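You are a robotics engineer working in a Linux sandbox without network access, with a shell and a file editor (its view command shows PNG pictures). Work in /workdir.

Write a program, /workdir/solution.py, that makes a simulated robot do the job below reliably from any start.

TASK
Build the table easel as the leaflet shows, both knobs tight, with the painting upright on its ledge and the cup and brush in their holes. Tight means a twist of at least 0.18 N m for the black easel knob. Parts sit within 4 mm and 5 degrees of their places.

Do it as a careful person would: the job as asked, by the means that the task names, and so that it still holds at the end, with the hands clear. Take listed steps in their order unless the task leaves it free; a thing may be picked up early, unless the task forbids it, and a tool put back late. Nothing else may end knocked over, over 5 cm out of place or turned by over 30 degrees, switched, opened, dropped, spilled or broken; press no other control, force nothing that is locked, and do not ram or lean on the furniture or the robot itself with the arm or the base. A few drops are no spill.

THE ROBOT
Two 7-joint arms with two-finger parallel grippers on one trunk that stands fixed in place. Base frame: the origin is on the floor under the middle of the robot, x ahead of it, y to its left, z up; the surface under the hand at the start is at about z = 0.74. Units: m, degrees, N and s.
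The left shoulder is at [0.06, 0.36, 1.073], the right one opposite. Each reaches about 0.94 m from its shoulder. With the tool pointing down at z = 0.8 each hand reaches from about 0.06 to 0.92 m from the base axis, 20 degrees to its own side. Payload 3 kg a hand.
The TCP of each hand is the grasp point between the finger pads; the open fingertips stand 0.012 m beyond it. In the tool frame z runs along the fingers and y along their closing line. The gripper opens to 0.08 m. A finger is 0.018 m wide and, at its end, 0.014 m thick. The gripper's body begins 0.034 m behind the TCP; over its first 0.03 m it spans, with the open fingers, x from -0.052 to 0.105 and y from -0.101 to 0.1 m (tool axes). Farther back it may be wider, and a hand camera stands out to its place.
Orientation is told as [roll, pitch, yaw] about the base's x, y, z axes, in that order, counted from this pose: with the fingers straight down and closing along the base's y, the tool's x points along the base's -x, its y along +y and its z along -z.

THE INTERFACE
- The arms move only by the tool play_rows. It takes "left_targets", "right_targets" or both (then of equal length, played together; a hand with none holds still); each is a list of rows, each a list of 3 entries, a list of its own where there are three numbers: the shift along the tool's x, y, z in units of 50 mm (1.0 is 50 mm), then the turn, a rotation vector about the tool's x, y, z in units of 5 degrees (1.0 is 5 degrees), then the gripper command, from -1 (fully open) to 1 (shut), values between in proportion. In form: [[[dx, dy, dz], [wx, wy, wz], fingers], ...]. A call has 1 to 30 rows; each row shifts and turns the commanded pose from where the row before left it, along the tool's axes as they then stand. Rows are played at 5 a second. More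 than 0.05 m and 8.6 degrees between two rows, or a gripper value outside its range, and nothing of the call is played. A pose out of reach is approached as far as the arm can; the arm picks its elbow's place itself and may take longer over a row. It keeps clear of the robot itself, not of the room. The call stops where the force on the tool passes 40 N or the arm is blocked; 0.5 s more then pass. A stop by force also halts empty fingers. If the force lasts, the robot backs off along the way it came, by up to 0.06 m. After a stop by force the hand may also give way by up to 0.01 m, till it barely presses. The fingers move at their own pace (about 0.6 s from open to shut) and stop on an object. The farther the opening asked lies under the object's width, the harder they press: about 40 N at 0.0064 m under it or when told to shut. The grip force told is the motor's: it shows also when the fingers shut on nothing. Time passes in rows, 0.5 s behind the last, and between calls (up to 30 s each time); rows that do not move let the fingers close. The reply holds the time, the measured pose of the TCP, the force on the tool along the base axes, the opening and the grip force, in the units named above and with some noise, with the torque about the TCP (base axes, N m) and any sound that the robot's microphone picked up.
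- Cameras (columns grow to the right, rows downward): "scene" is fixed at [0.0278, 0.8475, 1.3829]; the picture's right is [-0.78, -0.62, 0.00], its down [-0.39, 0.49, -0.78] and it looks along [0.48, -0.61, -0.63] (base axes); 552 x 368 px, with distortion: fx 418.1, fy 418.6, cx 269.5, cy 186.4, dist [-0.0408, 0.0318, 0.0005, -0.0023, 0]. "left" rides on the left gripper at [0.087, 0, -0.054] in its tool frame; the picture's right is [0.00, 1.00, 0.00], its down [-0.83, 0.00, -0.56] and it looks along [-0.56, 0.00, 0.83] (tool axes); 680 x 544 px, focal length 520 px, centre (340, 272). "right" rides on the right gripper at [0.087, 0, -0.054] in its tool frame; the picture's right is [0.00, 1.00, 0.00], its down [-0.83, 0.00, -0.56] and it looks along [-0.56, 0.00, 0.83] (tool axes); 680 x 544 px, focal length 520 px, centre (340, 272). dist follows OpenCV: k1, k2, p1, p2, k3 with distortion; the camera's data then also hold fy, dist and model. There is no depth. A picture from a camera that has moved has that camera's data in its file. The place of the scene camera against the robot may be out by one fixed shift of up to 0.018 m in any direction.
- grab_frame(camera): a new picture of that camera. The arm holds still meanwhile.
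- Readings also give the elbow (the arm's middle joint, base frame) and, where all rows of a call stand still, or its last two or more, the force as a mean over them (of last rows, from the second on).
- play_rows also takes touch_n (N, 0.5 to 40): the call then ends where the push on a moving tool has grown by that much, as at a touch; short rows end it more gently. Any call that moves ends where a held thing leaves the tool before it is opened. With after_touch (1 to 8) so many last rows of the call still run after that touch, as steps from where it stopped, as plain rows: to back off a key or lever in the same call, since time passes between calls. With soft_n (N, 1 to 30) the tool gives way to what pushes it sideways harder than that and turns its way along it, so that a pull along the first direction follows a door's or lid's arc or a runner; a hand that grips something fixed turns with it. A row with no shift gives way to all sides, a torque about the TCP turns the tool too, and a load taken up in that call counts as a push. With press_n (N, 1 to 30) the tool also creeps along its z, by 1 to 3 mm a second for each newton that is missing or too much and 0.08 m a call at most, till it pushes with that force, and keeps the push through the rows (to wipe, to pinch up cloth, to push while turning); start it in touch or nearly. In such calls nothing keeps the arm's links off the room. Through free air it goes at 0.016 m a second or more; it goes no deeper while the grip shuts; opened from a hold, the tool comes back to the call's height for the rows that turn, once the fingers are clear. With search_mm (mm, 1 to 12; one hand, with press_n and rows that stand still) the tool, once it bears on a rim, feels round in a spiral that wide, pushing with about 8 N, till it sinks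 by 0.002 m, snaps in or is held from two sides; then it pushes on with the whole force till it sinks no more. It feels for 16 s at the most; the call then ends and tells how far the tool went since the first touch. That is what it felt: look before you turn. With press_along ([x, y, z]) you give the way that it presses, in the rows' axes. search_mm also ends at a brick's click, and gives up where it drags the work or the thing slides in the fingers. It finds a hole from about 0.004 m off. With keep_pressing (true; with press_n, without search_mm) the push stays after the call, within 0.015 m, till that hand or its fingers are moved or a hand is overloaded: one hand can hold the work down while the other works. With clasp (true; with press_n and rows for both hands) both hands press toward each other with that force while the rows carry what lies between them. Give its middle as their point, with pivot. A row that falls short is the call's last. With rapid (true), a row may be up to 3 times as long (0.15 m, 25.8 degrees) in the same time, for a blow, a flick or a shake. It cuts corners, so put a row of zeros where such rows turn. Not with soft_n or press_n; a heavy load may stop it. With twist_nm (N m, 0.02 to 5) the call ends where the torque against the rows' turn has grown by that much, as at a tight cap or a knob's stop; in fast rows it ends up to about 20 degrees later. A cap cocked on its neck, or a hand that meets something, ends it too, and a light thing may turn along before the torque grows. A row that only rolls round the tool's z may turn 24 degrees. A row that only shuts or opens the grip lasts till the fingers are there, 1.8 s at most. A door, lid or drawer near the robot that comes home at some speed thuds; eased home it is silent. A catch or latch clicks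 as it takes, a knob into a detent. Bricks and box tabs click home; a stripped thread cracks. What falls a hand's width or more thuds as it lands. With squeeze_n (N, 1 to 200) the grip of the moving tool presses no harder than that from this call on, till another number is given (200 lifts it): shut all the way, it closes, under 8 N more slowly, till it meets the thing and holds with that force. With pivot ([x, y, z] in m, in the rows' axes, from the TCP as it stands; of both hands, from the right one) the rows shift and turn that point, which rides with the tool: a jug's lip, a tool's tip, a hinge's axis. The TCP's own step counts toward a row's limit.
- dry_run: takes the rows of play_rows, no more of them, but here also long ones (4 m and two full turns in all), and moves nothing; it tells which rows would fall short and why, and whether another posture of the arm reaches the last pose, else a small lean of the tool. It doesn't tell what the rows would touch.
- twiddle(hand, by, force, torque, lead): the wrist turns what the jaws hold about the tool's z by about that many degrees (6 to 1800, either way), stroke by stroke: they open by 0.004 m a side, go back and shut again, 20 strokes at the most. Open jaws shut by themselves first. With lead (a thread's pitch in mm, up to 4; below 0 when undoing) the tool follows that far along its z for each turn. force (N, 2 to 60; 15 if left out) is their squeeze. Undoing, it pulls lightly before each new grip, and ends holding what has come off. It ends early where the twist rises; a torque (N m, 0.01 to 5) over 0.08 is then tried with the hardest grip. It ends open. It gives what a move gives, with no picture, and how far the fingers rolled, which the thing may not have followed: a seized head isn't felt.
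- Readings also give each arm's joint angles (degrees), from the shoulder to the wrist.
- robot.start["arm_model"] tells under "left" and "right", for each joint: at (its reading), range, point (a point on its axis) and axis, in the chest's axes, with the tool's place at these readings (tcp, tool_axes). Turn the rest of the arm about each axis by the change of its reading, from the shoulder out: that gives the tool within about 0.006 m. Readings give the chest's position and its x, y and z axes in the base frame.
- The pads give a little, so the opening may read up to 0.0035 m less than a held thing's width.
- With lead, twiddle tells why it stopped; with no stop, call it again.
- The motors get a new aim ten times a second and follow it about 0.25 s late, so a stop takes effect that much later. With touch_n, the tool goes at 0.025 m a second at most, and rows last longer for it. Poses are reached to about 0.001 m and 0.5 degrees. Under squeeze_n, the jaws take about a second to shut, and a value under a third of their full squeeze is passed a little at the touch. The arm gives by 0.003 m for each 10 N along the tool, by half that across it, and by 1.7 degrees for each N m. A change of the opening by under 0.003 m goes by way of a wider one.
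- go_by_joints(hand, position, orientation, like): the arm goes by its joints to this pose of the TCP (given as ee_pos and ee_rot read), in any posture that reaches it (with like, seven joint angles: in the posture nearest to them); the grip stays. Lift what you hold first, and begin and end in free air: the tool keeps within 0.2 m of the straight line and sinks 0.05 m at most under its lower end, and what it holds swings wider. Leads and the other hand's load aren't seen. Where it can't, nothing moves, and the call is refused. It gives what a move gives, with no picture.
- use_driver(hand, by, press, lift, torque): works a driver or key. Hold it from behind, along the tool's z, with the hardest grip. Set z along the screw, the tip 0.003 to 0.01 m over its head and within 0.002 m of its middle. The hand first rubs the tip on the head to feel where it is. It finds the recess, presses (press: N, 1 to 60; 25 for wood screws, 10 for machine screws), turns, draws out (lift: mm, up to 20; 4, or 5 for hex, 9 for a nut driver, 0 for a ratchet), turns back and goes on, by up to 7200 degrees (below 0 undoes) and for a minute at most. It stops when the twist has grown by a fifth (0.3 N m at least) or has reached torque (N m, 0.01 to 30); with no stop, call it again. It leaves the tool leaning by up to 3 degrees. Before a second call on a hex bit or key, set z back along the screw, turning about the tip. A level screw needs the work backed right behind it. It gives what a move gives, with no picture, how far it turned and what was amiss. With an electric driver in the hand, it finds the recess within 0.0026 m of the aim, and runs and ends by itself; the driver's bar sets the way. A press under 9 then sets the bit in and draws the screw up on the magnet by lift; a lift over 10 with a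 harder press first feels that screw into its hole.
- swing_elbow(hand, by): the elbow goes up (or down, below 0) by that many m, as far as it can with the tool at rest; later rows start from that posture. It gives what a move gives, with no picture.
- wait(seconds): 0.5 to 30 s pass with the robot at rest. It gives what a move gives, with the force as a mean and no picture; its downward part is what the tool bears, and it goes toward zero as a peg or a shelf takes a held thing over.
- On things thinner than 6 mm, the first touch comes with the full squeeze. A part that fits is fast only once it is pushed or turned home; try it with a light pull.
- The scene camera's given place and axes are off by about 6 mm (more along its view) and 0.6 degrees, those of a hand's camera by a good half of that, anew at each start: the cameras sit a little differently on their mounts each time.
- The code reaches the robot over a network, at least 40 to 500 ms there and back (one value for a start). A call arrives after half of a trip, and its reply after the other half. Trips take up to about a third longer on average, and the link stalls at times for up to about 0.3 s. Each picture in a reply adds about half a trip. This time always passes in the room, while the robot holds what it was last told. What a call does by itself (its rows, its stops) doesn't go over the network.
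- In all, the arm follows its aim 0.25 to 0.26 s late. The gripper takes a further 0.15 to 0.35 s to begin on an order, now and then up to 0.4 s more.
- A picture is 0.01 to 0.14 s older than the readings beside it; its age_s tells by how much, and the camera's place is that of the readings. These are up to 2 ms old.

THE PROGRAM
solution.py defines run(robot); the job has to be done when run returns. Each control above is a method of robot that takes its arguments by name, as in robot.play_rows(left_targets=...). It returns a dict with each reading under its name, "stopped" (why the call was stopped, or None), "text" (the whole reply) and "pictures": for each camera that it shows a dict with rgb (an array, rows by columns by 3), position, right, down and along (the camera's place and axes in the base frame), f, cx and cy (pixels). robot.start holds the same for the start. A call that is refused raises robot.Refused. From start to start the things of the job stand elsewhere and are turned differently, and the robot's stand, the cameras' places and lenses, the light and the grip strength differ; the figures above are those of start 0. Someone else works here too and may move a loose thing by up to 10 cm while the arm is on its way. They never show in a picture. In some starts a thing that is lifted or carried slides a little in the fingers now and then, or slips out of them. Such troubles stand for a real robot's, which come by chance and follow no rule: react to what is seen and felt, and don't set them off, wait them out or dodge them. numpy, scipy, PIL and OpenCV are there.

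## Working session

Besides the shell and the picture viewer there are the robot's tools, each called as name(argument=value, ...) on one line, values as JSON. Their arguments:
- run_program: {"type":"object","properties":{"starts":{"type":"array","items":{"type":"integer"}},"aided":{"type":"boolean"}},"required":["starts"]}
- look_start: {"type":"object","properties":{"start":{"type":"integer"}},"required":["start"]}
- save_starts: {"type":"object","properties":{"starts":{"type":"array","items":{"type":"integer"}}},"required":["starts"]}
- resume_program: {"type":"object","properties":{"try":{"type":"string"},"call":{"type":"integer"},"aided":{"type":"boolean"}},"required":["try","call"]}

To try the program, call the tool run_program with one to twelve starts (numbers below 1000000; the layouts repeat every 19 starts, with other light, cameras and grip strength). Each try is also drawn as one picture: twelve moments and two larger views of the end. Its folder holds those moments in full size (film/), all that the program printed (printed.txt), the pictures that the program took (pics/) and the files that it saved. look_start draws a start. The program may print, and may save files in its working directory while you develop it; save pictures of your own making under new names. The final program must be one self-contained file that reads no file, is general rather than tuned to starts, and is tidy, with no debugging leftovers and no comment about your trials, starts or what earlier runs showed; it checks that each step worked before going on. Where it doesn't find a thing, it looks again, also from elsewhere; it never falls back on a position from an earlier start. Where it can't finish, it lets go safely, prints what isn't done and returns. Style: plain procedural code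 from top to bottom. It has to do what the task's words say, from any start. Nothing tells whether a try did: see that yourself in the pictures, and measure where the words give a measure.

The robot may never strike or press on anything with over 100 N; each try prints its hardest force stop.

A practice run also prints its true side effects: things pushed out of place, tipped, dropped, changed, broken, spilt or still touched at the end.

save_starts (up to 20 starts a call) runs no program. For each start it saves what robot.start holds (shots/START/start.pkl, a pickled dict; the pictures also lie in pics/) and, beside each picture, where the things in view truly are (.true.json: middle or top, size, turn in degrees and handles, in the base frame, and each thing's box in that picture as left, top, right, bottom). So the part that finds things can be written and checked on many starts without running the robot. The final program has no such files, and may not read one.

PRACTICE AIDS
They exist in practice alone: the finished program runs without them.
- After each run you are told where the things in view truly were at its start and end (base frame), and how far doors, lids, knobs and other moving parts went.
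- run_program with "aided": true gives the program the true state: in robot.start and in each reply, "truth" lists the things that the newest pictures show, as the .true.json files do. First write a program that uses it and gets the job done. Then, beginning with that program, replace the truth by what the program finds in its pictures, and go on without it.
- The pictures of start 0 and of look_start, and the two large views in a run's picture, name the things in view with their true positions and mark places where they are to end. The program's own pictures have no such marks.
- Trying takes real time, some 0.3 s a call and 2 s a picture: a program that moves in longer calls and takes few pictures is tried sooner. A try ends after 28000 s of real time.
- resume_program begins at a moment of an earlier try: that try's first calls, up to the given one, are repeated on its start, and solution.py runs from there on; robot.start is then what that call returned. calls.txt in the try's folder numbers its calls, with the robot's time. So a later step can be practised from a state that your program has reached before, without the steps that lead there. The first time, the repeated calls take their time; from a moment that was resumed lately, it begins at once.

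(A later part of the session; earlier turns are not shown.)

run_program(starts=[6,9,11,12,15,16,17,3,7,13,10,1], aided=true)

```text
start 6: the program ran to its end; ended at 146 s after 56 calls; force stops 0; side effects: none; picture: runs/040_start6/film.png
truly, at the start (base frame, m): easel base middle [0.495, 0.131, 0.753], turned -87.0 degrees; easel upright middle [0.441, 0.544, 0.762], turned 15.0 degrees; easel brace middle [0.505, -0.23, 0.77], turned -90.0 degrees; red ledge peg middle [0.424, -0.074, 0.753], turned 0.0 degrees; easel upright middle [0.447, 0.493, 0.762], turned 15.0 degrees; easel brace middle [0.505, -0.275, 0.77], turned -90.0 degrees; red ledge peg middle [0.424, -0.156, 0.753], turned -180.0 degrees; easel ledge middle [0.453, 0.415, 0.769], turned -173.0 degrees; easel slat middle [0.48, -0.115, 0.765], turned -90.0 degrees; easel slat middle [0.525, -0.115, 0.765], turned -90.0 degrees; easel slat middle [0.57, -0.115, 0.765], turned -90.0 degrees; easel top rail middle [0.463, 0.325, 0.758], turned 7.0 degrees; flower painting middle [0.62, -0.115, 0.821], turned -90.0 degrees; teal dipper middle [0.563, -0.383, 0.757], turned -72.0 degrees; purple brush middle [0.61, -0.26, 0.823], turned -90.0 degrees; black easel knob middle [0.369, 0.044, 0.747], turned -94.0 degrees
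truly, at the end (base frame, m): easel base middle [0.495, 0.131, 0.753], turned -87.0 degrees; easel upright middle [0.441, 0.544, 0.762], turned 15.0 degrees; easel brace middle [0.505, -0.23, 0.77], turned -90.0 degrees; red ledge peg middle [0.424, -0.074, 0.753], turned 0.0 degrees; easel upright middle [0.447, 0.493, 0.762], turned 15.0 degrees; easel brace middle [0.505, -0.275, 0.77], turned -90.0 degrees; red ledge peg middle [0.424, -0.156, 0.753], turned -180.0 degrees; easel ledge middle [0.453, 0.415, 0.769], turned -173.0 degrees; easel slat middle [0.48, -0.115, 0.765], turned -90.0 degrees; easel slat middle [0.525, -0.115, 0.765], turned -90.0 degrees; easel slat middle [0.57, -0.115, 0.765], turned -90.0 degrees; easel top rail middle [0.463, 0.325, 0.758], turned 7.0 degrees; flower painting middle [0.62, -0.115, 0.821], turned -90.0 degrees; teal dipper middle [0.563, -0.383, 0.757], turned -72.0 degrees; purple brush middle [0.61, -0.26, 0.823], turned -90.0 degrees; black easel knob middle [0.369, 0.044, 0.747], turned -94.0 degrees
    mounts [ 0.58 -2.53 -2.12 -0.09  0.12  0.22] [-1.57 -2.2  -0.7  -0.43  0.3   0.13] [495.74 129.66 740.     0.     0.   -87.46]
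    leaflet 0.47 [685.05 109.13 744.32  -1.06  -0.13 -90.71]
    mounts [-2.79 -2.33 -2.43 -0.06  0.43  0.22] [-2.27 -1.61 -0.72 -0.38  0.37  0.12] [495.73 129.62 740.     0.    -0.   -87.45]
== call 56 survey t=146 cpu=35 real=375

start 9: the program ran to its end; ended at 129 s after 57 calls; force stops 0; side effects: none; picture: runs/040_start9/film.png
truly, at the start (base frame, m): easel base middle [0.592, 0.148, 0.753], turned -94.0 degrees; easel upright middle [0.528, 0.552, 0.762], turned 15.0 degrees; easel brace middle [0.555, -0.23, 0.77], turned -90.0 degrees; red ledge peg middle [0.474, -0.074, 0.753], turned 0.0 degrees; easel upright middle [0.528, 0.5, 0.762], turned 15.0 degrees; easel brace middle [0.555, -0.275, 0.77], turned -90.0 degrees; red ledge peg middle [0.474, -0.156, 0.753], turned -180.0 degrees; easel ledge middle [0.376, 0.134, 0.757], turned -96.0 degrees; easel slat middle [0.53, -0.115, 0.765], turned -90.0 degrees; easel slat middle [0.575, -0.115, 0.765], turned -90.0 degrees; easel slat middle [0.62, -0.115, 0.765], turned -90.0 degrees; easel top rail middle [0.657, 0.384, 0.756], turned 128.0 degrees; flower painting middle [0.67, -0.115, 0.821], turned -90.0 degrees; teal dipper middle [0.346, -0.078, 0.757], turned -42.0 degrees; purple brush middle [0.66, -0.26, 0.823], turned -90.0 degrees; black easel knob middle [0.435, -0.15, 0.753], turned -120.0 degrees
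truly, at the end (base frame, m): easel base middle [0.592, 0.148, 0.753], turned -94.0 degrees; easel upright middle [0.528, 0.552, 0.762], turned 15.0 degrees; easel brace middle [0.555, -0.23, 0.77], turned -90.0 degrees; red ledge peg middle [0.474, -0.074, 0.753], turned 0.0 degrees; easel upright middle [0.528, 0.5, 0.762], turned 15.0 degrees; easel brace middle [0.555, -0.275, 0.77], turned -90.0 degrees; red ledge peg middle [0.474, -0.156, 0.753], turned -180.0 degrees; easel ledge middle [0.376, 0.134, 0.757], turned -96.0 degrees; easel slat middle [0.53, -0.115, 0.765], turned -90.0 degrees; easel slat middle [0.575, -0.115, 0.765], turned -90.0 degrees; easel slat middle [0.62, -0.115, 0.765], turned -90.0 degrees; easel top rail middle [0.657, 0.384, 0.756], turned 128.0 degrees; flower painting middle [0.67, -0.115, 0.821], turned -90.0 degrees; teal dipper middle [0.346, -0.078, 0.757], turned -42.0 degrees; purple brush middle [0.66, -0.26, 0.823], turned -90.0 degrees; black easel knob middle [0.435, -0.15, 0.753], turned -120.0 degrees
    mounts [-0.31 -0.71  2.62 -0.22 -0.2  -0.46] [-3.12  1.   -2.31 -0.39  0.15 -0.25] [592.53 148.82 740.    -0.     0.   -94.03]
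    mounts [-2.97 -0.35  3.45 -0.17  0.08 -0.45] [-0.72  0.28 -0.64 -0.39 -0.08 -0.28] [592.67 148.57 740.     0.    -0.01 -94.01]
== call 57 survey t=128 cpu=36 real=380

start 11: the program ran to its end; ended at 132 s after 56 calls; force stops 0; side effects: none; picture: runs/040_start11/film.png
truly, at the start (base frame, m): easel base middle [0.49, 0.095, 0.753], turned -90.0 degrees; easel upright middle [0.474, 0.502, 0.762], turned 11.0 degrees; easel brace middle [0.514, -0.288, 0.77], turned -90.0 degrees; red ledge peg middle [0.432, -0.132, 0.753], turned 0.0 degrees; easel upright middle [0.476, 0.45, 0.762], turned 11.0 degrees; easel brace middle [0.514, -0.333, 0.77], turned -90.0 degrees; red ledge peg middle [0.433, -0.214, 0.753], turned -180.0 degrees; easel ledge middle [0.477, 0.373, 0.769], turned -177.0 degrees; easel slat middle [0.488, -0.173, 0.765], turned -90.0 degrees; easel slat middle [0.533, -0.173, 0.765], turned -90.0 degrees; easel slat middle [0.578, -0.173, 0.765], turned -90.0 degrees; easel top rail middle [0.482, 0.282, 0.758], turned 3.0 degrees; flower painting middle [0.628, -0.173, 0.821], turned -90.0 degrees; teal dipper middle [0.579, -0.417, 0.757], turned -9.0 degrees; purple brush middle [0.619, -0.318, 0.823], turned -90.0 degrees; black easel knob middle [0.331, -0.032, 0.747], turned -160.0 degrees
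truly, at the end (base frame, m): easel base middle [0.49, 0.095, 0.753], turned -90.0 degrees; easel upright middle [0.474, 0.502, 0.762], turned 11.0 degrees; red ledge peg middle [0.432, -0.132, 0.753], turned 0.0 degrees; easel upright middle [0.476, 0.45, 0.762], turned 11.0 degrees; easel brace middle [0.514, -0.333, 0.77], turned -90.0 degrees; easel ledge middle [0.477, 0.373, 0.769], turned -177.0 degrees; easel slat middle [0.488, -0.173, 0.765], turned -90.0 degrees; easel slat middle [0.533, -0.173, 0.765], turned -90.0 degrees; easel slat middle [0.578, -0.173, 0.765], turned -90.0 degrees; easel top rail middle [0.482, 0.282, 0.758], turned 3.0 degrees; flower painting middle [0.628, -0.173, 0.821], turned -90.0 degrees; teal dipper middle [0.579, -0.417, 0.757], turned -9.0 degrees; purple brush middle [0.619, -0.318, 0.823], turned -90.0 degrees; black easel knob middle [0.331, -0.032, 0.747], turned -160.0 degrees; black easel knob middle [0.311, 0.108, 0.747], turned 178.0 degrees; small parts board middle [0.494, -0.218, 0.754], turned -90.0 degrees
    mounts [ 1.31  2.   -4.53 -0.27  0.21 -0.3 ] [-0.07 -1.94  5.88  0.12  0.23 -0.23] [489.94  93.58 740.     0.     0.   -89.93]
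    painting 0.45 [ 628.05 -180.25  746.63    0.      0.21  -89.76]
    mounts [-0.24  1.47 -4.73 -0.28  0.43 -0.22] [-0.04 -1.52  5.66  0.14  0.29 -0.18] [490.18  93.07 740.    -0.    -0.01 -90.01]
== call 56 survey t=131 cpu=37 real=359

start 12: the program ran to its end; ended at 148 s after 57 calls; force stops 0; side effects: none; picture: runs/040_start12/film.png
truly, at the start (base frame, m): easel base middle [0.539, 0.189, 0.753], turned -97.0 degrees; easel upright middle [0.497, 0.608, 0.762], turned 8.0 degrees; easel brace middle [0.505, -0.18, 0.77], turned -90.0 degrees; red ledge peg middle [0.424, -0.024, 0.753], turned 0.0 degrees; easel upright middle [0.501, 0.556, 0.762], turned 8.0 degrees; easel brace middle [0.505, -0.225, 0.77], turned -90.0 degrees; red ledge peg middle [0.424, -0.106, 0.753], turned -180.0 degrees; easel ledge middle [0.476, 0.426, 0.769], turned 34.0 degrees; easel slat middle [0.48, -0.065, 0.765], turned -90.0 degrees; easel slat middle [0.525, -0.065, 0.765], turned -90.0 degrees; easel slat middle [0.57, -0.065, 0.765], turned -90.0 degrees; easel top rail middle [0.368, 0.177, 0.746], turned -112.0 degrees; flower painting middle [0.62, -0.065, 0.821], turned -90.0 degrees; teal dipper middle [0.798, -0.076, 0.757], turned -31.0 degrees; purple brush middle [0.61, -0.21, 0.823], turned -90.0 degrees; black easel knob middle [0.383, -0.223, 0.753], turned 39.0 degrees
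truly, at the end (base frame, m): easel base middle [0.539, 0.189, 0.753], turned -97.0 degrees; easel upright middle [0.497, 0.608, 0.762], turned 8.0 degrees; easel brace middle [0.505, -0.18, 0.77], turned -90.0 degrees; red ledge peg middle [0.424, -0.024, 0.753], turned 0.0 degrees; easel upright middle [0.501, 0.556, 0.762], turned 8.0 degrees; easel brace middle [0.505, -0.225, 0.77], turned -90.0 degrees; red ledge peg middle [0.424, -0.106, 0.753], turned -180.0 degrees; easel ledge middle [0.476, 0.426, 0.769], turned 34.0 degrees; easel slat middle [0.48, -0.065, 0.765], turned -90.0 degrees; easel slat middle [0.525, -0.065, 0.765], turned -90.0 degrees; easel slat middle [0.57, -0.065, 0.765], turned -90.0 degrees; easel top rail middle [0.368, 0.177, 0.746], turned -112.0 degrees; flower painting middle [0.62, -0.065, 0.821], turned -90.0 degrees; teal dipper middle [0.798, -0.076, 0.757], turned -31.0 degrees; purple brush middle [0.61, -0.21, 0.823], turned -90.0 degrees; black easel knob middle [0.383, -0.223, 0.753], turned 39.0 degrees
    mounts [-2.8   0.24 -4.15 -0.1  -0.01 -0.07] [ 2.36 -2.13  6.4  -0.11  0.36  0.3 ] [539.37 189.76 740.     0.    -0.   -96.81]
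    mounts [-1.42  2.4  -3.65  0.01 -0.13 -0.1 ] [ 1.7  -0.91  5.94 -0.05  0.43  0.26] [538.58 189.61 740.     0.01   0.   -96.83]
== call 57 survey t=147 cpu=35 real=401

start 15: the program ran to its end; ended at 122 s after 56 calls; force stops 0; side effects: none; picture: runs/040_start15/film.png
truly, at the start (base frame, m): easel base middle [0.642, 0.14, 0.753], turned -104.0 degrees; easel upright middle [0.578, 0.552, 0.762], turned 10.0 degrees; easel brace middle [0.605, -0.23, 0.77], turned -90.0 degrees; red ledge peg middle [0.524, -0.074, 0.753], turned 0.0 degrees; easel upright middle [0.578, 0.5, 0.762], turned 10.0 degrees; easel brace middle [0.605, -0.275, 0.77], turned -90.0 degrees; red ledge peg middle [0.524, -0.156, 0.753], turned -180.0 degrees; easel ledge middle [0.532, 0.417, 0.769], turned -13.0 degrees; easel slat middle [0.58, -0.115, 0.765], turned -90.0 degrees; easel slat middle [0.625, -0.115, 0.765], turned -90.0 degrees; easel slat middle [0.67, -0.115, 0.765], turned -90.0 degrees; easel top rail middle [0.575, 0.332, 0.758], turned 0.0 degrees; flower painting middle [0.72, -0.115, 0.821], turned -90.0 degrees; teal dipper middle [0.454, -0.085, 0.763], turned -123.0 degrees; purple brush middle [0.71, -0.26, 0.823], turned -90.0 degrees; black easel knob middle [0.592, -0.357, 0.747], turned -114.0 degrees
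truly, at the end (base frame, m): easel base middle [0.642, 0.14, 0.753], turned -104.0 degrees; easel upright middle [0.578, 0.552, 0.762], turned 10.0 degrees; easel brace middle [0.605, -0.23, 0.77], turned -90.0 degrees; red ledge peg middle [0.524, -0.074, 0.753], turned 0.0 degrees; easel upright middle [0.578, 0.5, 0.762], turned 10.0 degrees; easel brace middle [0.605, -0.275, 0.77], turned -90.0 degrees; red ledge peg middle [0.524, -0.156, 0.753], turned -180.0 degrees; easel ledge middle [0.532, 0.417, 0.769], turned -13.0 degrees; easel slat middle [0.58, -0.115, 0.765], turned -90.0 degrees; easel slat middle [0.625, -0.115, 0.765], turned -90.0 degrees; easel slat middle [0.67, -0.115, 0.765], turned -90.0 degrees; easel top rail middle [0.575, 0.332, 0.758], turned 0.0 degrees; flower painting middle [0.72, -0.115, 0.821], turned -90.0 degrees; teal dipper middle [0.454, -0.085, 0.763], turned -123.0 degrees; purple brush middle [0.71, -0.26, 0.823], turned -90.0 degrees; black easel knob middle [0.592, -0.357, 0.747], turned -114.0 degrees
    mounts [-1.99 -1.63  2.08 -0.52  0.   -0.36] [-3.37 -3.64  6.8  -0.04  0.04 -0.05] [ 641.62  141.13  740.     -0.     -0.   -104.09]
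    mounts [-1.83 -1.04  2.05 -0.46  0.07 -0.37] [-2.68 -5.21  6.81 -0.18  0.03 -0.05] [ 641.75  140.37  740.      0.     -0.   -104.07]
== call 56 survey t=122 cpu=37 real=373

start 16: the program ran to its end; ended at 105 s after 57 calls; force stops 0; side effects: none; picture: runs/040_start16/film.png
truly, at the start (base frame, m): easel base middle [0.535, 0.18, 0.753], turned 2.0 degrees; easel upright middle [0.468, 0.595, 0.762], turned 21.0 degrees; easel brace middle [0.516, -0.182, 0.77], turned -85.0 degrees; red ledge peg middle [0.422, -0.034, 0.753], turned 5.0 degrees; easel upright middle [0.479, 0.544, 0.762], turned 21.0 degrees; easel brace middle [0.52, -0.227, 0.77], turned -85.0 degrees; red ledge peg middle [0.429, -0.115, 0.753], turned -175.0 degrees; easel ledge middle [0.494, 0.468, 0.769], turned -167.0 degrees; easel slat middle [0.481, -0.07, 0.765], turned -85.0 degrees; easel slat middle [0.526, -0.066, 0.765], turned -85.0 degrees; easel slat middle [0.571, -0.062, 0.765], turned -85.0 degrees; easel top rail middle [0.514, 0.38, 0.758], turned 13.0 degrees; flower painting middle [0.62, -0.058, 0.821], turned -85.0 degrees; teal dipper middle [0.618, -0.153, 0.763], turned 10.0 degrees; purple brush middle [0.623, -0.203, 0.823], turned -85.0 degrees; black easel knob middle [0.391, -0.151, 0.753], turned 109.0 degrees
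truly, at the end (base frame, m): easel base middle [0.535, 0.18, 0.753], turned 2.0 degrees; easel upright middle [0.468, 0.595, 0.762], turned 21.0 degrees; easel brace middle [0.516, -0.182, 0.77], turned -85.0 degrees; red ledge peg middle [0.422, -0.034, 0.753], turned 5.0 degrees; easel upright middle [0.479, 0.544, 0.762], turned 21.0 degrees; easel brace middle [0.52, -0.227, 0.77], turned -85.0 degrees; red ledge peg middle [0.429, -0.115, 0.753], turned -175.0 degrees; easel ledge middle [0.494, 0.468, 0.769], turned -167.0 degrees; easel slat middle [0.481, -0.07, 0.765], turned -85.0 degrees; easel slat middle [0.526, -0.066, 0.765], turned -85.0 degrees; easel slat middle [0.571, -0.062, 0.765], turned -85.0 degrees; easel top rail middle [0.514, 0.38, 0.758], turned 13.0 degrees; flower painting middle [0.62, -0.058, 0.821], turned -85.0 degrees; teal dipper middle [0.618, -0.153, 0.763], turned 10.0 degrees; purple brush middle [0.623, -0.203, 0.823], turned -85.0 degrees; black easel knob middle [0.391, -0.151, 0.753], turned 109.0 degrees
    mounts [ 0.42  2.21 -1.73 -0.09 -0.06  0.15] [ 0.11 -1.69 -0.47 -0.16 -0.39 -0.  ] [534.61 179.39 740.     0.     0.     1.88]
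    leaflet 0.44 [718.25 220.83 743.71  -0.94  -0.   -84.76]
    painting 0.47 [619.4  -57.99 747.97   1.03   0.33 -83.55]
    mounts [-1.02  2.46 -1.57  0.02  0.12  0.22] [ 1.45 -0.55 -0.14  0.02 -0.47  0.04] [535.56 179.25 740.     0.     0.     1.86]
== call 57 survey t=105 cpu=37 real=387

start 17: the program ran to its end; ended at 124 s after 57 calls; force stops 0; side effects: none; picture: runs/040_start17/film.png
truly, at the start (base frame, m): easel base middle [0.531, 0.146, 0.753], turned -18.0 degrees; easel upright middle [0.512, 0.554, 0.762], turned 7.0 degrees; easel brace middle [0.555, -0.23, 0.77], turned -90.0 degrees; red ledge peg middle [0.474, -0.074, 0.753], turned 0.0 degrees; easel upright middle [0.51, 0.503, 0.762], turned 7.0 degrees; easel brace middle [0.555, -0.275, 0.77], turned -90.0 degrees; red ledge peg middle [0.474, -0.156, 0.753], turned -180.0 degrees; easel ledge middle [0.504, 0.425, 0.769], turned 178.0 degrees; easel slat middle [0.53, -0.115, 0.765], turned -90.0 degrees; easel slat middle [0.575, -0.115, 0.765], turned -90.0 degrees; easel slat middle [0.62, -0.115, 0.765], turned -90.0 degrees; easel top rail middle [0.427, 0.342, 0.758], turned 6.0 degrees; flower painting middle [0.67, -0.115, 0.821], turned -90.0 degrees; teal dipper middle [0.46, -0.256, 0.763], turned 178.0 degrees; purple brush middle [0.66, -0.26, 0.823], turned -90.0 degrees; black easel knob middle [0.402, -0.109, 0.753], turned 73.0 degrees
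truly, at the end (base frame, m): easel base middle [0.531, 0.146, 0.753], turned -18.0 degrees; easel upright middle [0.512, 0.554, 0.762], turned 7.0 degrees; easel brace middle [0.555, -0.23, 0.77], turned -90.0 degrees; red ledge peg middle [0.474, -0.074, 0.753], turned 0.0 degrees; easel upright middle [0.51, 0.503, 0.762], turned 7.0 degrees; easel brace middle [0.555, -0.275, 0.77], turned -90.0 degrees; red ledge peg middle [0.474, -0.156, 0.753], turned -180.0 degrees; easel ledge middle [0.504, 0.425, 0.769], turned 178.0 degrees; easel slat middle [0.53, -0.115, 0.765], turned -90.0 degrees; easel slat middle [0.575, -0.115, 0.765], turned -90.0 degrees; easel slat middle [0.62, -0.115, 0.765], turned -90.0 degrees; easel top rail middle [0.427, 0.342, 0.758], turned 6.0 degrees; flower painting middle [0.67, -0.115, 0.821], turned -90.0 degrees; teal dipper middle [0.46, -0.256, 0.763], turned 178.0 degrees; black easel knob middle [0.402, -0.109, 0.753], turned 73.0 degrees; small parts board middle [0.535, -0.16, 0.754], turned -90.0 degrees
    mounts [-1.58  0.11 -0.83  0.06  0.15 -0.53] [ 0.01 -0.19  0.11 -0.01  0.07 -0.22] [530.91 147.55 740.    -0.     0.   -18.39]
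    mounts [-1.54  1.69 -0.9   0.27  0.22 -0.55] [ 1.99 -0.74  0.82 -0.01 -0.07 -0.17] [531.65 146.96 740.     0.    -0.   -18.39]
== call 57 survey t=124 cpu=39 real=364

start 3: the program did not end by itself; ended at 43 s after 30 calls; force stops 0; side effects: none; picture: runs/040_start3/film.png
truly, at the start (base frame, m): easel base middle [0.548, 0.237, 0.753], turned -84.0 degrees; easel upright middle [0.449, 0.657, 0.762], turned 30.0 degrees; easel brace middle [0.513, -0.132, 0.77], turned -88.0 degrees; red ledge peg middle [0.426, 0.02, 0.753], turned 2.0 degrees; easel upright middle [0.451, 0.605, 0.762], turned 30.0 degrees; easel brace middle [0.515, -0.177, 0.77], turned -88.0 degrees; red ledge peg middle [0.429, -0.062, 0.753], turned -178.0 degrees; easel ledge middle [0.425, 0.754, 0.762], turned 164.0 degrees; easel slat middle [0.483, -0.018, 0.765], turned -88.0 degrees; easel slat middle [0.528, -0.017, 0.765], turned -88.0 degrees; easel slat middle [0.573, -0.015, 0.765], turned -88.0 degrees; easel top rail middle [0.452, 0.437, 0.758], turned 2.0 degrees; flower painting middle [0.623, -0.013, 0.821], turned -88.0 degrees; teal dipper middle [0.45, -0.141, 0.763], turned 132.0 degrees; purple brush middle [0.619, -0.158, 0.823], turned -88.0 degrees; black easel knob middle [0.392, 0.214, 0.747], turned -18.0 degrees
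truly, at the end (base frame, m): easel base middle [0.548, 0.237, 0.753], turned -84.0 degrees; easel upright middle [0.449, 0.657, 0.762], turned 30.0 degrees; easel brace middle [0.513, -0.132, 0.77], turned -88.0 degrees; red ledge peg middle [0.426, 0.02, 0.753], turned 2.0 degrees; easel upright middle [0.451, 0.605, 0.762], turned 30.0 degrees; easel brace middle [0.515, -0.177, 0.77], turned -88.0 degrees; red ledge peg middle [0.429, -0.062, 0.753], turned -178.0 degrees; easel ledge middle [0.425, 0.754, 0.762], turned 164.0 degrees; easel slat middle [0.483, -0.018, 0.765], turned -88.0 degrees; easel slat middle [0.528, -0.017, 0.765], turned -88.0 degrees; easel slat middle [0.573, -0.015, 0.765], turned -88.0 degrees; easel top rail middle [0.452, 0.437, 0.758], turned 2.0 degrees; flower painting middle [0.623, -0.013, 0.821], turned -88.0 degrees; teal dipper middle [0.45, -0.141, 0.763], turned 132.0 degrees; purple brush middle [0.619, -0.158, 0.823], turned -88.0 degrees; black easel knob middle [0.392, 0.214, 0.747], turned -18.0 degrees
    base 0.49 [549.61 239.8  735.57  -0.    -0.   -84.05]
    mounts [-0.17  2.93 -7.58 -0.08  0.36  0.29] [ 0.36  1.2  -1.01  0.18 -0.18 -0.02] [546.21 236.41 740.    -0.    -0.   -84.35]

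start 7: the program ran to its end; ended at 95 s after 56 calls; force stops 0; side effects: none; picture: runs/040_start7/film.png
truly, at the start (base frame, m): easel base middle [0.656, 0.13, 0.753], turned -84.0 degrees; easel upright middle [0.546, 0.548, 0.762], turned 11.0 degrees; easel brace middle [0.605, -0.23, 0.77], turned -90.0 degrees; red ledge peg middle [0.524, -0.074, 0.753], turned 0.0 degrees; easel upright middle [0.548, 0.496, 0.762], turned 11.0 degrees; easel brace middle [0.605, -0.275, 0.77], turned -90.0 degrees; red ledge peg middle [0.524, -0.156, 0.753], turned -180.0 degrees; easel ledge middle [0.583, 0.424, 0.769], turned 8.0 degrees; easel slat middle [0.58, -0.115, 0.765], turned -90.0 degrees; easel slat middle [0.625, -0.115, 0.765], turned -90.0 degrees; easel slat middle [0.67, -0.115, 0.765], turned -90.0 degrees; easel top rail middle [0.551, 0.328, 0.758], turned 2.0 degrees; flower painting middle [0.72, -0.115, 0.821], turned -90.0 degrees; teal dipper middle [0.869, -0.157, 0.757], turned -45.0 degrees; purple brush middle [0.71, -0.26, 0.823], turned -90.0 degrees; black easel knob middle [0.717, -0.21, 0.753], turned 165.0 degrees
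truly, at the end (base frame, m): easel base middle [0.656, 0.13, 0.753], turned -84.0 degrees; easel upright middle [0.546, 0.548, 0.762], turned 11.0 degrees; easel brace middle [0.605, -0.23, 0.77], turned -90.0 degrees; red ledge peg middle [0.524, -0.074, 0.753], turned 0.0 degrees; easel upright middle [0.548, 0.496, 0.762], turned 11.0 degrees; easel brace middle [0.605, -0.275, 0.77], turned -90.0 degrees; red ledge peg middle [0.524, -0.156, 0.753], turned -180.0 degrees; easel ledge middle [0.583, 0.424, 0.769], turned 8.0 degrees; easel slat middle [0.58, -0.115, 0.765], turned -90.0 degrees; easel slat middle [0.625, -0.115, 0.765], turned -90.0 degrees; easel slat middle [0.67, -0.115, 0.765], turned -90.0 degrees; easel top rail middle [0.551, 0.328, 0.758], turned 2.0 degrees; flower painting middle [0.72, -0.115, 0.821], turned -90.0 degrees; teal dipper middle [0.869, -0.157, 0.757], turned -45.0 degrees; purple brush middle [0.71, -0.26, 0.823], turned -90.0 degrees; black easel knob middle [0.717, -0.21, 0.753], turned 165.0 degrees
    mounts [-4.39  2.2   4.07 -0.23 -0.11  0.04] [-2.8   1.71  4.36 -0.1   0.02  0.14] [655.89 130.36 740.    -0.    -0.   -84.55]
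    knob 1 0.45 [ 548.76 -288.14  737.26    8.28   -4.24   -0.05]
    knob 2 0.28 [418.41 564.41 736.44  -0.75  -2.21   0.03]
    mounts [-5.6   4.6   4.22 -0.05 -0.04  0.01] [-1.34  2.46  4.73 -0.01 -0.17  0.08] [655.66 130.92 740.    -0.     0.01 -84.5 ]
== call 56 survey t=94 cpu=36 real=382

start 13: the program ran to its end; ended at 126 s after 56 calls; force stops 0; side effects: none; picture: runs/040_start13/film.png
truly, at the start (base frame, m): easel base middle [0.639, 0.198, 0.753], turned 173.0 degrees; easel upright middle [0.618, 0.603, 0.762], turned 3.0 degrees; easel brace middle [0.605, -0.18, 0.77], turned -90.0 degrees; red ledge peg middle [0.524, -0.024, 0.753], turned 0.0 degrees; easel upright middle [0.616, 0.551, 0.762], turned 3.0 degrees; easel brace middle [0.605, -0.225, 0.77], turned -90.0 degrees; red ledge peg middle [0.524, -0.106, 0.753], turned -180.0 degrees; easel ledge middle [0.576, 0.465, 0.769], turned -179.0 degrees; easel slat middle [0.58, -0.065, 0.765], turned -90.0 degrees; easel slat middle [0.625, -0.065, 0.765], turned -90.0 degrees; easel slat middle [0.67, -0.065, 0.765], turned -90.0 degrees; easel top rail middle [0.606, 0.383, 0.758], turned -2.0 degrees; flower painting middle [0.72, -0.065, 0.821], turned -90.0 degrees; teal dipper middle [0.509, -0.328, 0.757], turned 111.0 degrees; purple brush middle [0.71, -0.21, 0.823], turned -90.0 degrees; black easel knob middle [0.448, 0.306, 0.747], turned 56.0 degrees
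truly, at the end (base frame, m): easel base middle [0.639, 0.198, 0.753], turned 173.0 degrees; easel upright middle [0.618, 0.603, 0.762], turned 3.0 degrees; red ledge peg middle [0.524, -0.024, 0.753], turned 0.0 degrees; easel upright middle [0.616, 0.551, 0.762], turned 3.0 degrees; red ledge peg middle [0.524, -0.106, 0.753], turned -180.0 degrees; easel ledge middle [0.576, 0.465, 0.769], turned -179.0 degrees; easel slat middle [0.58, -0.065, 0.765], turned -90.0 degrees; easel slat middle [0.625, -0.065, 0.765], turned -90.0 degrees; easel slat middle [0.67, -0.065, 0.765], turned -90.0 degrees; easel top rail middle [0.606, 0.383, 0.758], turned -2.0 degrees; flower painting middle [0.72, -0.065, 0.821], turned -90.0 degrees; teal dipper middle [0.509, -0.328, 0.757], turned 111.0 degrees; black easel knob middle [0.448, 0.306, 0.747], turned 56.0 degrees; black easel knob middle [0.43, 0.089, 0.747], turned -112.0 degrees; small parts board middle [0.585, -0.11, 0.754], turned -90.0 degrees; table easel leaflet middle [0.929, 0.15, 0.873], turned -95.0 degrees
    mounts [ 1.62  0.24  6.06 -0.07  0.13 -0.13] [-0.37 -4.17  4.33 -0.18 -0.19 -0.04] [638.31 197.49 740.    -0.    -0.   172.87]
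    mounts [ 2.94  1.48  5.12  0.06 -0.01 -0.1 ] [-2.79 -4.62  3.46 -0.25  0.03 -0.05] [638.18 197.66 740.     0.     0.   172.84]
== call 56 survey t=125 cpu=42 real=360

start 10: the program did not end by itself; ended at 104 s after 57 calls; force stops 0; side effects: none; picture: runs/040_start10/film.png
truly, at the start (base frame, m): easel base middle [0.389, 0.031, 0.753], turned -85.0 degrees; easel upright middle [0.488, 0.454, 0.762], turned 29.0 degrees; easel brace middle [0.505, -0.33, 0.77], turned -90.0 degrees; red ledge peg middle [0.424, -0.174, 0.753], turned 0.0 degrees; easel upright middle [0.498, 0.403, 0.762], turned 29.0 degrees; easel brace middle [0.505, -0.375, 0.77], turned -90.0 degrees; red ledge peg middle [0.424, -0.256, 0.753], turned -180.0 degrees; easel ledge middle [0.51, 0.326, 0.769], turned -169.0 degrees; easel slat middle [0.48, -0.215, 0.765], turned -90.0 degrees; easel slat middle [0.525, -0.215, 0.765], turned -90.0 degrees; easel slat middle [0.57, -0.215, 0.765], turned -90.0 degrees; easel top rail middle [0.612, 0.042, 0.746], turned -62.0 degrees; flower painting middle [0.62, -0.215, 0.821], turned -90.0 degrees; teal dipper middle [0.707, -0.34, 0.757], turned 94.0 degrees; purple brush middle [0.61, -0.36, 0.823], turned -90.0 degrees; black easel knob middle [0.407, -0.503, 0.747], turned -77.0 degrees
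truly, at the end (base frame, m): easel base middle [0.389, 0.031, 0.753], turned -85.0 degrees; easel upright middle [0.488, 0.454, 0.762], turned 29.0 degrees; easel brace middle [0.505, -0.33, 0.77], turned -90.0 degrees; red ledge peg middle [0.424, -0.174, 0.753], turned 0.0 degrees; easel upright middle [0.498, 0.403, 0.762], turned 29.0 degrees; easel brace middle [0.505, -0.375, 0.77], turned -90.0 degrees; easel ledge middle [0.51, 0.326, 0.769], turned -169.0 degrees; easel slat middle [0.48, -0.215, 0.765], turned -90.0 degrees; easel slat middle [0.525, -0.215, 0.765], turned -90.0 degrees; easel slat middle [0.57, -0.215, 0.765], turned -90.0 degrees; easel top rail middle [0.612, 0.042, 0.746], turned -62.0 degrees; teal dipper middle [0.707, -0.34, 0.757], turned 94.0 degrees; purple brush middle [0.61, -0.36, 0.823], turned -90.0 degrees; black easel knob middle [0.407, -0.503, 0.747], turned -77.0 degrees; black easel knob middle [0.299, -0.233, 0.747], turned 67.0 degrees; small parts board middle [0.485, -0.26, 0.754], turned -90.0 degrees
    mounts [-1.7   0.24  1.54  0.26  0.05 -0.09] [-3.39 -0.44  0.01  0.01  0.34 -0.19] [388.84  32.51 740.    -0.    -0.   -85.32]

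start 1: the program ran to its end; ended at 142 s after 57 calls; force stops 0; side effects: none; picture: runs/040_start1/film.png
truly, at the start (base frame, m): easel base middle [0.559, 0.178, 0.753], turned 1.0 degrees; easel upright middle [0.624, 0.606, 0.762], turned 10.0 degrees; easel brace middle [0.655, -0.18, 0.77], turned -90.0 degrees; red ledge peg middle [0.574, -0.024, 0.753], turned 0.0 degrees; easel upright middle [0.622, 0.554, 0.762], turned 10.0 degrees; easel brace middle [0.655, -0.225, 0.77], turned -90.0 degrees; red ledge peg middle [0.574, -0.106, 0.753], turned -180.0 degrees; easel ledge middle [0.615, 0.477, 0.769], turned 178.0 degrees; easel slat middle [0.63, -0.065, 0.765], turned -90.0 degrees; easel slat middle [0.675, -0.065, 0.765], turned -90.0 degrees; easel slat middle [0.72, -0.065, 0.765], turned -90.0 degrees; easel top rail middle [0.634, 0.337, 0.751], turned -2.0 degrees; flower painting middle [0.77, -0.065, 0.821], turned -90.0 degrees; teal dipper middle [0.5, -0.169, 0.763], turned 71.0 degrees; purple brush middle [0.76, -0.21, 0.823], turned -90.0 degrees; black easel knob middle [0.581, -0.242, 0.753], turned 22.0 degrees
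truly, at the end (base frame, m): easel base middle [0.559, 0.178, 0.753], turned 1.0 degrees; easel upright middle [0.624, 0.606, 0.762], turned 10.0 degrees; red ledge peg middle [0.574, -0.024, 0.753], turned 0.0 degrees; easel upright middle [0.622, 0.554, 0.762], turned 10.0 degrees; easel ledge middle [0.615, 0.477, 0.769], turned 178.0 degrees; easel slat middle [0.63, -0.065, 0.765], turned -90.0 degrees; easel slat middle [0.675, -0.065, 0.765], turned -90.0 degrees; easel slat middle [0.72, -0.065, 0.765], turned -90.0 degrees; easel top rail middle [0.634, 0.337, 0.751], turned -2.0 degrees; flower painting middle [0.77, -0.065, 0.821], turned -90.0 degrees; black easel knob middle [0.774, 0.127, 0.747], turned -75.0 degrees; small parts board middle [0.635, -0.11, 0.754], turned -90.0 degrees
    mounts [ 0.97  2.21 -3.6  -0.04 -0.03  0.05] [-0.47 -1.5  -3.44 -0.2   0.29 -0.35] [559.85 179.17 740.     0.     0.     0.59]
    leaflet 0.46 [854.94 213.47 742.07  -0.46   0.05 -80.54]
    mounts [-0.15  2.42 -3.79 -0.02  0.25  0.09] [ 0.53 -0.03 -2.55 -0.09  0.34 -0.37] [559.81 177.32 740.     0.    -0.     0.63]
== call 57 survey t=141 cpu=35 real=383
```

```bash
cd /workdir; for d in runs/040*; do echo "$d $(stat -c '%w' $d/log.txt | cut -c12-19) $(stat -c '%y' $d/log.txt | cut -c12-19) $(stat -c '%y' $d/v001.pkl | cut -c12-19) $(stat -c '%y' $d/v008.pkl | cut -c12-19)"; done; cat runs/040_start3/printed.txt runs/040_start10/printed.txt; free -m; nproc; cat /sys/fs/cgroup/memory.max /sys/fs/cgroup/memory.events /sys/fs/cgroup/cpu.max 2>/dev/null; cat dev/o1.txt dev/o2.txt; df -h /workdir | tail -1
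```

```text
runs/040_start1 17:23:08 17:29:16 17:23:20 17:23:53
runs/040_start10 17:22:21 17:25:00 17:22:36 17:23:12
runs/040_start11 17:24:03 17:29:52 17:24:16 17:24:54
runs/040_start12 17:22:24 17:28:50 17:22:39 17:23:21
runs/040_start13 17:24:04 17:29:54 17:24:17 17:24:56
runs/040_start15 17:23:18 17:29:17 17:23:29 17:24:04
runs/040_start16 17:22:24 17:27:34 17:22:37 17:23:16
runs/040_start17 17:23:54 17:29:49 17:24:06 17:24:41
runs/040_start3 17:24:05 17:24:53 17:24:18 17:24:53
runs/040_start6 17:23:10 17:29:11 17:23:23 17:24:00
runs/040_start7 17:22:26 17:27:34 17:22:38 17:23:18
runs/040_start9 17:23:13 17:29:20 17:23:26 17:23:59
    base 0.49 [549.61 239.8  735.57  -0.    -0.   -84.05]
    mounts [-0.17  2.93 -7.58 -0.08  0.36  0.29] [ 0.36  1.2  -1.01  0.18 -0.18 -0.02] [546.21 236.41 740.    -0.    -0.   -84.35]
    mounts [-1.7   0.24  1.54  0.26  0.05 -0.09] [-3.39 -0.44  0.01  0.01  0.34 -0.19] [388.84  32.51 740.    -0.    -0.   -85.32]
               total        used        free      shared  buff/cache   available
Mem:            3984         350        3486          13         370        3634
Swap:              0           0           0
2
start 0 [593. 235. -89.]
  upright l  | 4.7 l 1@[  4   0 178] w24 pick 3.0/t30 put 1.4/t60
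  brace lef  | 6.8 r 0@[ 0 14 24] w10 pick 0.0/t10 put 0.0/t10 | 4.7 l 0@[ 0 33 17] w10 pick 1.3/t29 put 3.2/t29
  brace rig  | 7.6 r 1@[ 0 26 17] w10 pick 0.1/t1 put 0.0/t0 | 5.5 l 1@[ 0 14 24] w10 pick 1.2/t41 put 4.3/t41
  peg left   | 4.0 l 1@[ 10   0 -17] w14 pick 2.5/t20 put 1.2/t36
  peg right  | 9.0 l 0@[ 10   0 -19] w14 pick 5.2/t28 put 3.4/t40
  slat low   | 3.5 l 0@[-15   0  39] w6 pick 0.2/t20 put 3.3/t20 drop36
  slat midd  | 6.2 r 1@[71  0 36] w6 pick 2.1/t13 put 0.2/t13 | 0.8 l 1@[-15   0  39] w6 pick 0.7/t20 put 0.2/t20
  slat high  | 5.8 l 2@[64  0 36] w6 pick 2.6/t20 put 2.2/t20 drop12
  23 s
start 1 [560. 179.   1.]
  upright r  | 4.8 l 1@[  8   0 105] w24 pick 0.0/t1 put 0.0/t0 | 2.3 r 1@[  8   0 178] w24 pick 1.1/t48 put 0.7/t42
  brace lef  | 3.9 r 0@[ 0 26 17] w10 pick 0.0/t0 put 0.0/t0 | 1.9 l 0@[ 0 33 17] w10 pick 0.6/t34 put 1.1/t34
  brace rig  | 4.4 r 1@[ 0 26 17] w10 pick 0.0/t1 put 0.0/t0 | 2.4 l 1@[ 0 40 16] w10 pick 0.4/t21 put 1.4/t21
  peg left   | 3.8 r 1@[ 10   0 -19] w14 pick 2.7/t28 put 0.6/t40
  peg right  | 4.2 l 0@[ 10   0 -17] w14 pick 2.7/t20 put 1.2/t36
  slat low   | 3.5 l 0@[-15   0  39] w6 pick 0.2/t20 put 3.3/t20 drop36
  slat midd  | 4.8 l 1@[-71   0  36] w6 pick 0.6/t28 put 0.9/t28 | 0.3 r 1@[-15   0  39] w6 pick 0.2/t20 put 0.2/t20
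  slat high  | 3.5 r 2@[71  0 36] w6 pick 0.3/t20 put 0.2/t20 | 0.0 l 2@[-15   0  33] w6 pick 0.0/t0 put 0.0/t0
  rail plac  FAIL ends {'left': (0.0), 'right': (0.0)}[{'left': inf, 'right': inf}]
  knob righ  | 4.1 l 0@[ 0  0 17] w27 pick 0.8/t22 put 0.2/t20 | 0.2 l 0@[ 0  0 15] w27 pick 0.2/t0 put 0.0/t0
  33 s
start 2 [451. 138.  -5.]
  upright r  | 10.1 l 0@[  8   0 105] w24 pick 2.2/t0 put 1.0/t0 | 4.4 r 0@[  8   0 178] w24 pick 2.5/t40 put 1.4/t50
  brace lef  | 6.6 l 0@[ 0 14 24] w10 pick 0.0/t10 put 0.0/t10 | 4.5 l 0@[ 0 33 17] w10 pick 0.6/t29 put 3.7/t29
  brace rig  | 3.9 l 1@[ 0 14 24] w10 pick 0.0/t10 put 0.0/t10 | 1.8 l 1@[ 0 40 16] w10 pick 0.3/t25 put 0.9/t25
  peg left   | 5.0 r 0@[ 10   0 -17] w14 pick 2.3/t20 put 2.3/t30
  peg right  | 4.2 l 1@[ 10   0 -19] w14 pick 3.1/t28 put 0.6/t40
  ledge pla  | 4.0 l e@[  0 -43  26] w6 pick 2.3/t0 put 0.2/t0
  slat low   | 3.5 l 2@[-15   0  39] w6 pick 0.2/t20 put 3.3/t20 drop36
  slat midd  | 3.9 r 1@[71  0 36] w6 pick 0.4/t20 put 0.2/t20 | 0.3 l 1@[-15   0  39] w6 pick 0.2/t20 put 0.2/t20
  slat high  | 3.6 r 0@[-71   0  36] w6 pick 0.4/t20 put 0.2/t20 | 0.0 l 0@[-15   0  39] w6 pick 0.0/t0 put 0.0/t0
  knob righ  | 6.1 r 0@[ 0  0 17] w27 pick 1.8/t19 put 0.5/t20 | 0.8 r 0@[ 0  0 15] w27 pick 0.8/t0 put 0.0/t0
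  44 s
start 3 [546. 237. -84.]
  upright l  | 4.3 l 1@[  4   0 178] w24 pick 2.6/t30 put 1.4/t60
  upright r  | 5.8 l 0@[  8   0 105] w24 pick 0.7/t1 put 0.7/t0 | 1.9 l 0@[  4   0 178] w24 pick 0.9/t48 put 0.7/t42
  brace lef  FAIL ends {'left': inf, 'right': inf}[{'left': (0.0), 'right': (0.0)}, {'left': (0.0), 'right': (0.0)}]
  brace rig  FAIL ends {'left': inf, 'right': inf}[{'left': (0.0), 'right': (0.0)}]
  peg left   | 4.4 l 1@[ 10   0 -17] w14 pick 2.8/t20 put 1.2/t36
  peg right  FAIL ends {'left': (1.6), 'right': inf}[{'left': (1.3), 'right': (0.9)}]
  slat low   | 3.5 l 0@[-15   0  39] w6 pick 0.2/t20 put 3.3/t20 drop36
  slat midd  | 6.1 r 1@[71  0 36] w6 pick 2.2/t13 put 0.6/t13 | 0.3 l 1@[-15   0  39] w6 pick 0.2/t20 put 0.2/t20
  slat high  | 6.5 r 2@[-71   0  36] w6 pick 2.5/t13 put 0.8/t13 | 0.3 r 2@[15  0 39] w6 pick 0.1/t12 put 0.1/t12
  41 s
start 4 [581. 141. -92.]
  upright r  | 5.6 l 0@[  8   0 178] w24 pick 0.4/t30 put 0.4/t30 | 2.1 l 0@[  8   0 178] w24 pick 0.9/t48 put 0.7/t42
  brace lef  | 5.3 r 1@[ 0 26 17] w10 pick 0.0/t0 put 0.0/t0 | 3.2 l 1@[ 0 33 17] w10 pick 0.8/t29 put 2.3/t29
  brace rig  | 5.2 r 0@[ 0 14 24] w10 pick 0.0/t10 put 0.0/t10 | 3.2 r 0@[ 0 40 16] w10 pick 0.5/t21 put 2.0/t21
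  peg left   | 4.4 l 1@[ 10   0 -17] w14 pick 2.8/t20 put 1.2/t36
  peg right  | 6.6 l 0@[ 10   0 -19] w14 pick 5.5/t28 put 0.6/t40
  ledge pla  | 5.0 l e@[  6 -12  18] w67 pick 0.1/t14 put 1.4/t15 | 1.6 r e@[  0 -43  26] w6 pick 0.0/t0 put 0.1/t0
  slat low   | 3.5 l 0@[-15   0  39] w6 pick 0.2/t20 put 3.3/t20 drop36
  slat midd  | 5.2 r 1@[71  0 36] w6 pick 1.2/t20 put 0.7/t20 | 0.3 l 1@[-15   0  39] w6 pick 0.2/t20 put 0.2/t20
  slat high  | 5.5 r 2@[71  0 36] w6 pick 2.4/t13 put 0.1/t13 | 0.0 r 2@[ 5  0 39] w6 pick 0.0/t0 put 0.0/t0
  374 s
start 5 [533. 145.  25.]
  upright r  | 6.2 l 1@[  8   0 105] w24 pick 0.6/t0 put 0.1/t0 | 3.0 l 1@[  4   0 178] w24 pick 1.2/t55 put 1.6/t35
  brace lef  | 5.0 r 1@[ 0 26 17] w10 pick 0.0/t10 put 0.2/t10 | 2.8 r 1@[ 0 26 17] w10 pick 1.3/t55 put 1.4/t55
  brace rig  | 4.9 r 0@[ 0 14 24] w10 pick 0.2/t20 put 0.4/t20 | 2.3 l 0@[ 0 33 17] w10 pick 0.6/t29 put 1.5/t29
  peg left   | 4.1 l 1@[ 10   0 -17] w14 pick 2.5/t20 put 1.2/t36
  peg right  | 7.3 l 0@[ 10   0 -17] w14 pick 5.1/t20 put 1.9/t42
  slat low   | 3.5 r 0@[-15   0  39] w6 pick 0.2/t20 put 3.3/t20 drop36
  slat midd  | 4.6 r 1@[71  0 36] w6 pick 0.4/t20 put 0.9/t20 | 0.3 r 1@[-15   0  39] w6 pick 0.2/t20 put 0.2/t20
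  slat high  | 4.3 r 2@[71  0 36] w6 pick 0.4/t20 put 0.9/t20 | 0.0 r 2@[-15   0  33] w6 pick 0.0/t0 put 0.0/t0
  46 s
start 7 [656. 131. -84.]
  upright l  | 5.2 l 1@[  8   0 105] w24 pick 0.6/t0 put 0.0/t0 | 2.1 r 1@[  0   0 178] w24 pick 0.6/t30 put 1.4/t60
  upright r  | 5.4 l 0@[  8   0 105] w24 pick 0.5/t0 put 0.0/t0 | 1.9 l 0@[  4   0 178] w24 pick 0.6/t40 put 1.0/t50
  brace lef  FAIL ends {'left': inf, 'right': inf}[{'left': (0.7), 'right': (0.0)}, {'left': (0.2), 'right': (0.0)}]
  brace rig  FAIL ends {'left': inf, 'right': inf}[{'left': (0.2), 'right': (0.0)}]
  peg left   | 4.3 l 1@[ 10   0 -17] w14 pick 2.6/t20 put 1.3/t36
  peg right  FAIL ends {'left': (1.8), 'right': inf}[{'left': (0.6), 'right': (0.7)}]
  slat low   | 3.5 l 0@[-15   0  39] w6 pick 0.2/t20 put 3.3/t20 drop36
  slat midd  | 5.1 r 1@[-71   0  36] w6 pick 1.3/t20 put 0.6/t20 | 0.3 l 1@[-15   0  39] w6 pick 0.2/t20 put 0.2/t20
  slat high  | 5.7 r 2@[64  0 36] w6 pick 2.5/t20 put 2.2/t20 drop12
  knob righ  FAIL ends {'left': (0.0), 'right': (0.1)}[{'left': inf, 'right': inf}]
  painting   FAIL ends {'left': (0.0), 'right': inf}[{'left': inf, 'right': (0.0)}]
  24 s
start 8 [488. 205.   5.]
  upright r  | 7.6 l 0@[  4   0 178] w24 pick 0.4/t30 put 0.4/t30 | 4.6 l 0@[  8   0 178] w24 pick 1.2/t55 put 2.9/t35
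  brace lef  | 6.6 l 0@[ 0 14 24] w10 pick 0.0/t10 put 0.0/t10 | 4.6 l 0@[ 0 33 17] w10 pick 0.7/t29 put 3.6/t29
  brace rig  | 4.4 l 1@[ 0 14 24] w10 pick 0.0/t10 put 0.0/t10 | 2.3 l 1@[ 0 40 16] w10 pick 0.2/t21 put 1.5/t21
  peg left   | 5.0 r 1@[ 10   0 -17] w14 pick 2.7/t20 put 2.0/t30
  peg right  | 4.2 l 0@[ 10   0 -17] w14 pick 2.7/t20 put 1.2/t36
  slat low   | 3.5 l 0@[-15   0  39] w6 pick 0.2/t20 put 3.3/t20 drop36
  slat midd  | 3.9 r 2@[71  0 36] w6 pick 0.4/t20 put 0.2/t20 | 0.3 r 2@[-15   0  39] w6 pick 0.2/t20 put 0.2/t20
  slat high  | 3.6 r 1@[71  0 36] w6 pick 0.5/t20 put 0.2/t20 | 0.0 r 1@[15  0 39] w6 pick 0.0/t0 put 0.0/t0
  knob righ  | 6.8 l 0@[ 0  0 17] w27 pick 3.0/t33 put 0.7/t35 | 0.1 l 0@[ 0  0 15] w27 pick 0.1/t0 put 0.0/t0
  34 s
start 10 [389.  32. -85.]
  upright r  | 7.4 l 0@[  8   0 105] w24 pick 1.5/t0 put 0.6/t0 | 2.8 l 0@[  8   0 178] w24 pick 1.2/t55 put 1.1/t35
  brace lef  | 3.9 r 0@[ 0 14 24] w10 pick 0.2/t20 put 0.2/t20 | 1.5 l 0@[ 0 33 17] w10 pick 0.3/t29 put 1.0/t29
  brace rig  | 3.9 r 1@[ 0 14 24] w10 pick 0.2/t20 put 0.2/t20 | 1.5 l 1@[ 0 33 17] w10 pick 0.3/t29 put 1.0/t29
  peg left   | 5.8 l 1@[ 10   0 -17] w14 pick 4.3/t20 put 1.2/t36
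  peg right  FAIL ends {'left': (0.6), 'right': (1.1)}[{'left': inf, 'right': (2.7)}]
  slat low   | 3.5 r 0@[-15   0  39] w6 pick 0.2/t20 put 3.3/t20 drop36
  slat midd  | 3.9 r 2@[-71   0  36] w6 pick 0.5/t20 put 0.2/t20 | 0.3 l 2@[-15   0  39] w6 pick 0.2/t20 put 0.2/t20
  slat high  | 3.8 r 1@[71  0 36] w6 pick 0.6/t20 put 0.2/t20 | 0.0 l 1@[-15   0  33] w6 pick 0.0/t0 put 0.0/t0
  35 s
start 13 [638. 198. 173.]
  upright l  | 6.3 l 1@[  8   0 105] w24 pick 0.3/t0 put 0.0/t0 | 2.3 r 1@[  8   0 178] w24 pick 0.8/t40 put 1.0/t50
  upright r  | 4.3 l 0@[  4   0 105] w24 pick 0.0/t1 put 0.1/t0 | 1.9 l 0@[  4   0 178] w24 pick 0.9/t48 put 0.7/t42
  brace lef  FAIL ends {'left': inf, 'right': inf}[{'left': (0.1), 'right': (0.0)}, {'left': (0.0), 'right': (0.0)}]
  brace rig  | 4.7 r 1@[ 0 26 17] w10 pick 0.0/t0 put 0.0/t0 | 2.7 l 1@[ 0 26 17] w10 pick 1.3/t55 put 1.5/t55
  peg left   FAIL ends {'left': inf, 'right': inf}[{'left': (0.6), 'right': (1.0)}, {'left': (0.7), 'right': (0.7)}]
  peg right  | 4.3 r 1@[ 10   0 -19] w14 pick 3.2/t28 put 0.6/t40
  slat low   | 3.5 l 0@[-15   0  39] w6 pick 0.2/t20 put 3.3/t20 drop36
  slat midd  | 4.4 r 1@[71  0 36] w6 pick 0.6/t28 put 0.3/t28 | 0.5 r 1@[15  0 39] w6 pick 0.2/t20 put 0.3/t20
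  slat high  | 4.5 r 2@[-71   0  36] w6 pick 1.1/t13 put 0.1/t13 | 0.3 r 2@[ 0  0 39] w6 pick 0.2/t20 put 0.2/t20
  33 s
start 14 [630. 162.   2.]
  upright r  | 8.4 l 0@[  8   0 105] w24 pick 0.0/t0 put 0.5/t0 | 5.3 l 0@[  8   0 178] w24 pick 1.8/t48 put 3.0/t42
  brace lef  | 4.5 r 1@[ 0 26 17] w10 pick 0.0/t1 put 0.0/t0 | 2.4 l 1@[ 0 33 17] w10 pick 1.2/t29 put 1.0/t29
  brace rig  | 4.6 r 0@[ 0 26 17] w10 pick 0.1/t0 put 0.0/t0 | 2.5 l 0@[ 0 33 17] w10 pick 1.3/t29 put 1.0/t29
  peg left   | 4.2 l 0@[ 10   0 -17] w14 pick 2.6/t20 put 1.2/t36
  peg right  FAIL ends {'left': (1.2), 'right': inf}[{'left': (0.6), 'right': (0.7)}]
  slat low   | 3.5 r 0@[15  0 39] w6 pick 0.2/t20 put 3.3/t20 drop36
  slat midd  | 4.5 l 1@[71  0 36] w6 pick 0.9/t28 put 0.3/t28 | 0.3 l 1@[-15   0  39] w6 pick 0.2/t20 put 0.2/t20
  slat high  | 4.8 l 2@[-71   0  36] w6 pick 1.0/t28 put 0.3/t28 | 0.1 l 2@[ 5  0 39] w6 pick 0.1/t12 put 0.1/t12
  painting   FAIL ends {'left': (0.0), 'right': inf}[{'left': inf, 'right': (0.0)}]
  365 s
start 18 [632. 248. 162.]
  upright l  | 5.4 l 1@[  8   0 105] w24 pick 0.3/t1 put 0.0/t0 | 2.6 r 1@[  8   0 178] w24 pick 0.4/t30 put 1.7/t60
  upright r  | 3.8 l 0@[  8   0 178] w24 pick 2.3/t40 put 1.0/t50
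  brace lef  | 5.4 r 1@[ 0 14 24] w10 pick 0.0/t1 put 0.0/t0 | 3.4 r 1@[ 0 46 16] w10 pick 0.4/t15 put 1.4/t15
  brace rig  | 4.8 r 0@[ 0 26 17] w10 pick 0.0/t1 put 0.0/t0 | 4.8 r 0@[ 0 46 16] w10 pick 1.7/t15 put 1.5/t15
  peg left   | 5.1 l 0@[ 10   0 -17] w14 pick 2.7/t20 put 2.1/t30
  peg right  | 4.9 r 1@[ 10   0 -19] w14 pick 3.3/t28 put 1.2/t40
  slat low   | 3.5 l 0@[-15   0  39] w6 pick 0.2/t20 put 3.3/t20 drop36
  slat midd  | 4.0 r 1@[71  0 36] w6 pick 0.5/t20 put 0.2/t20 | 0.3 l 1@[-15   0  39] w6 pick 0.2/t20 put 0.2/t20
  slat high  | 4.7 r 2@[-71   0  36] w6 pick 0.9/t20 put 0.2/t20 | 0.1 l 2@[-15   0  33] w6 pick 0.1/t12 put 0.1/t12
  61 s
/dev/vda        252G  3.0G   79G   4% /
```

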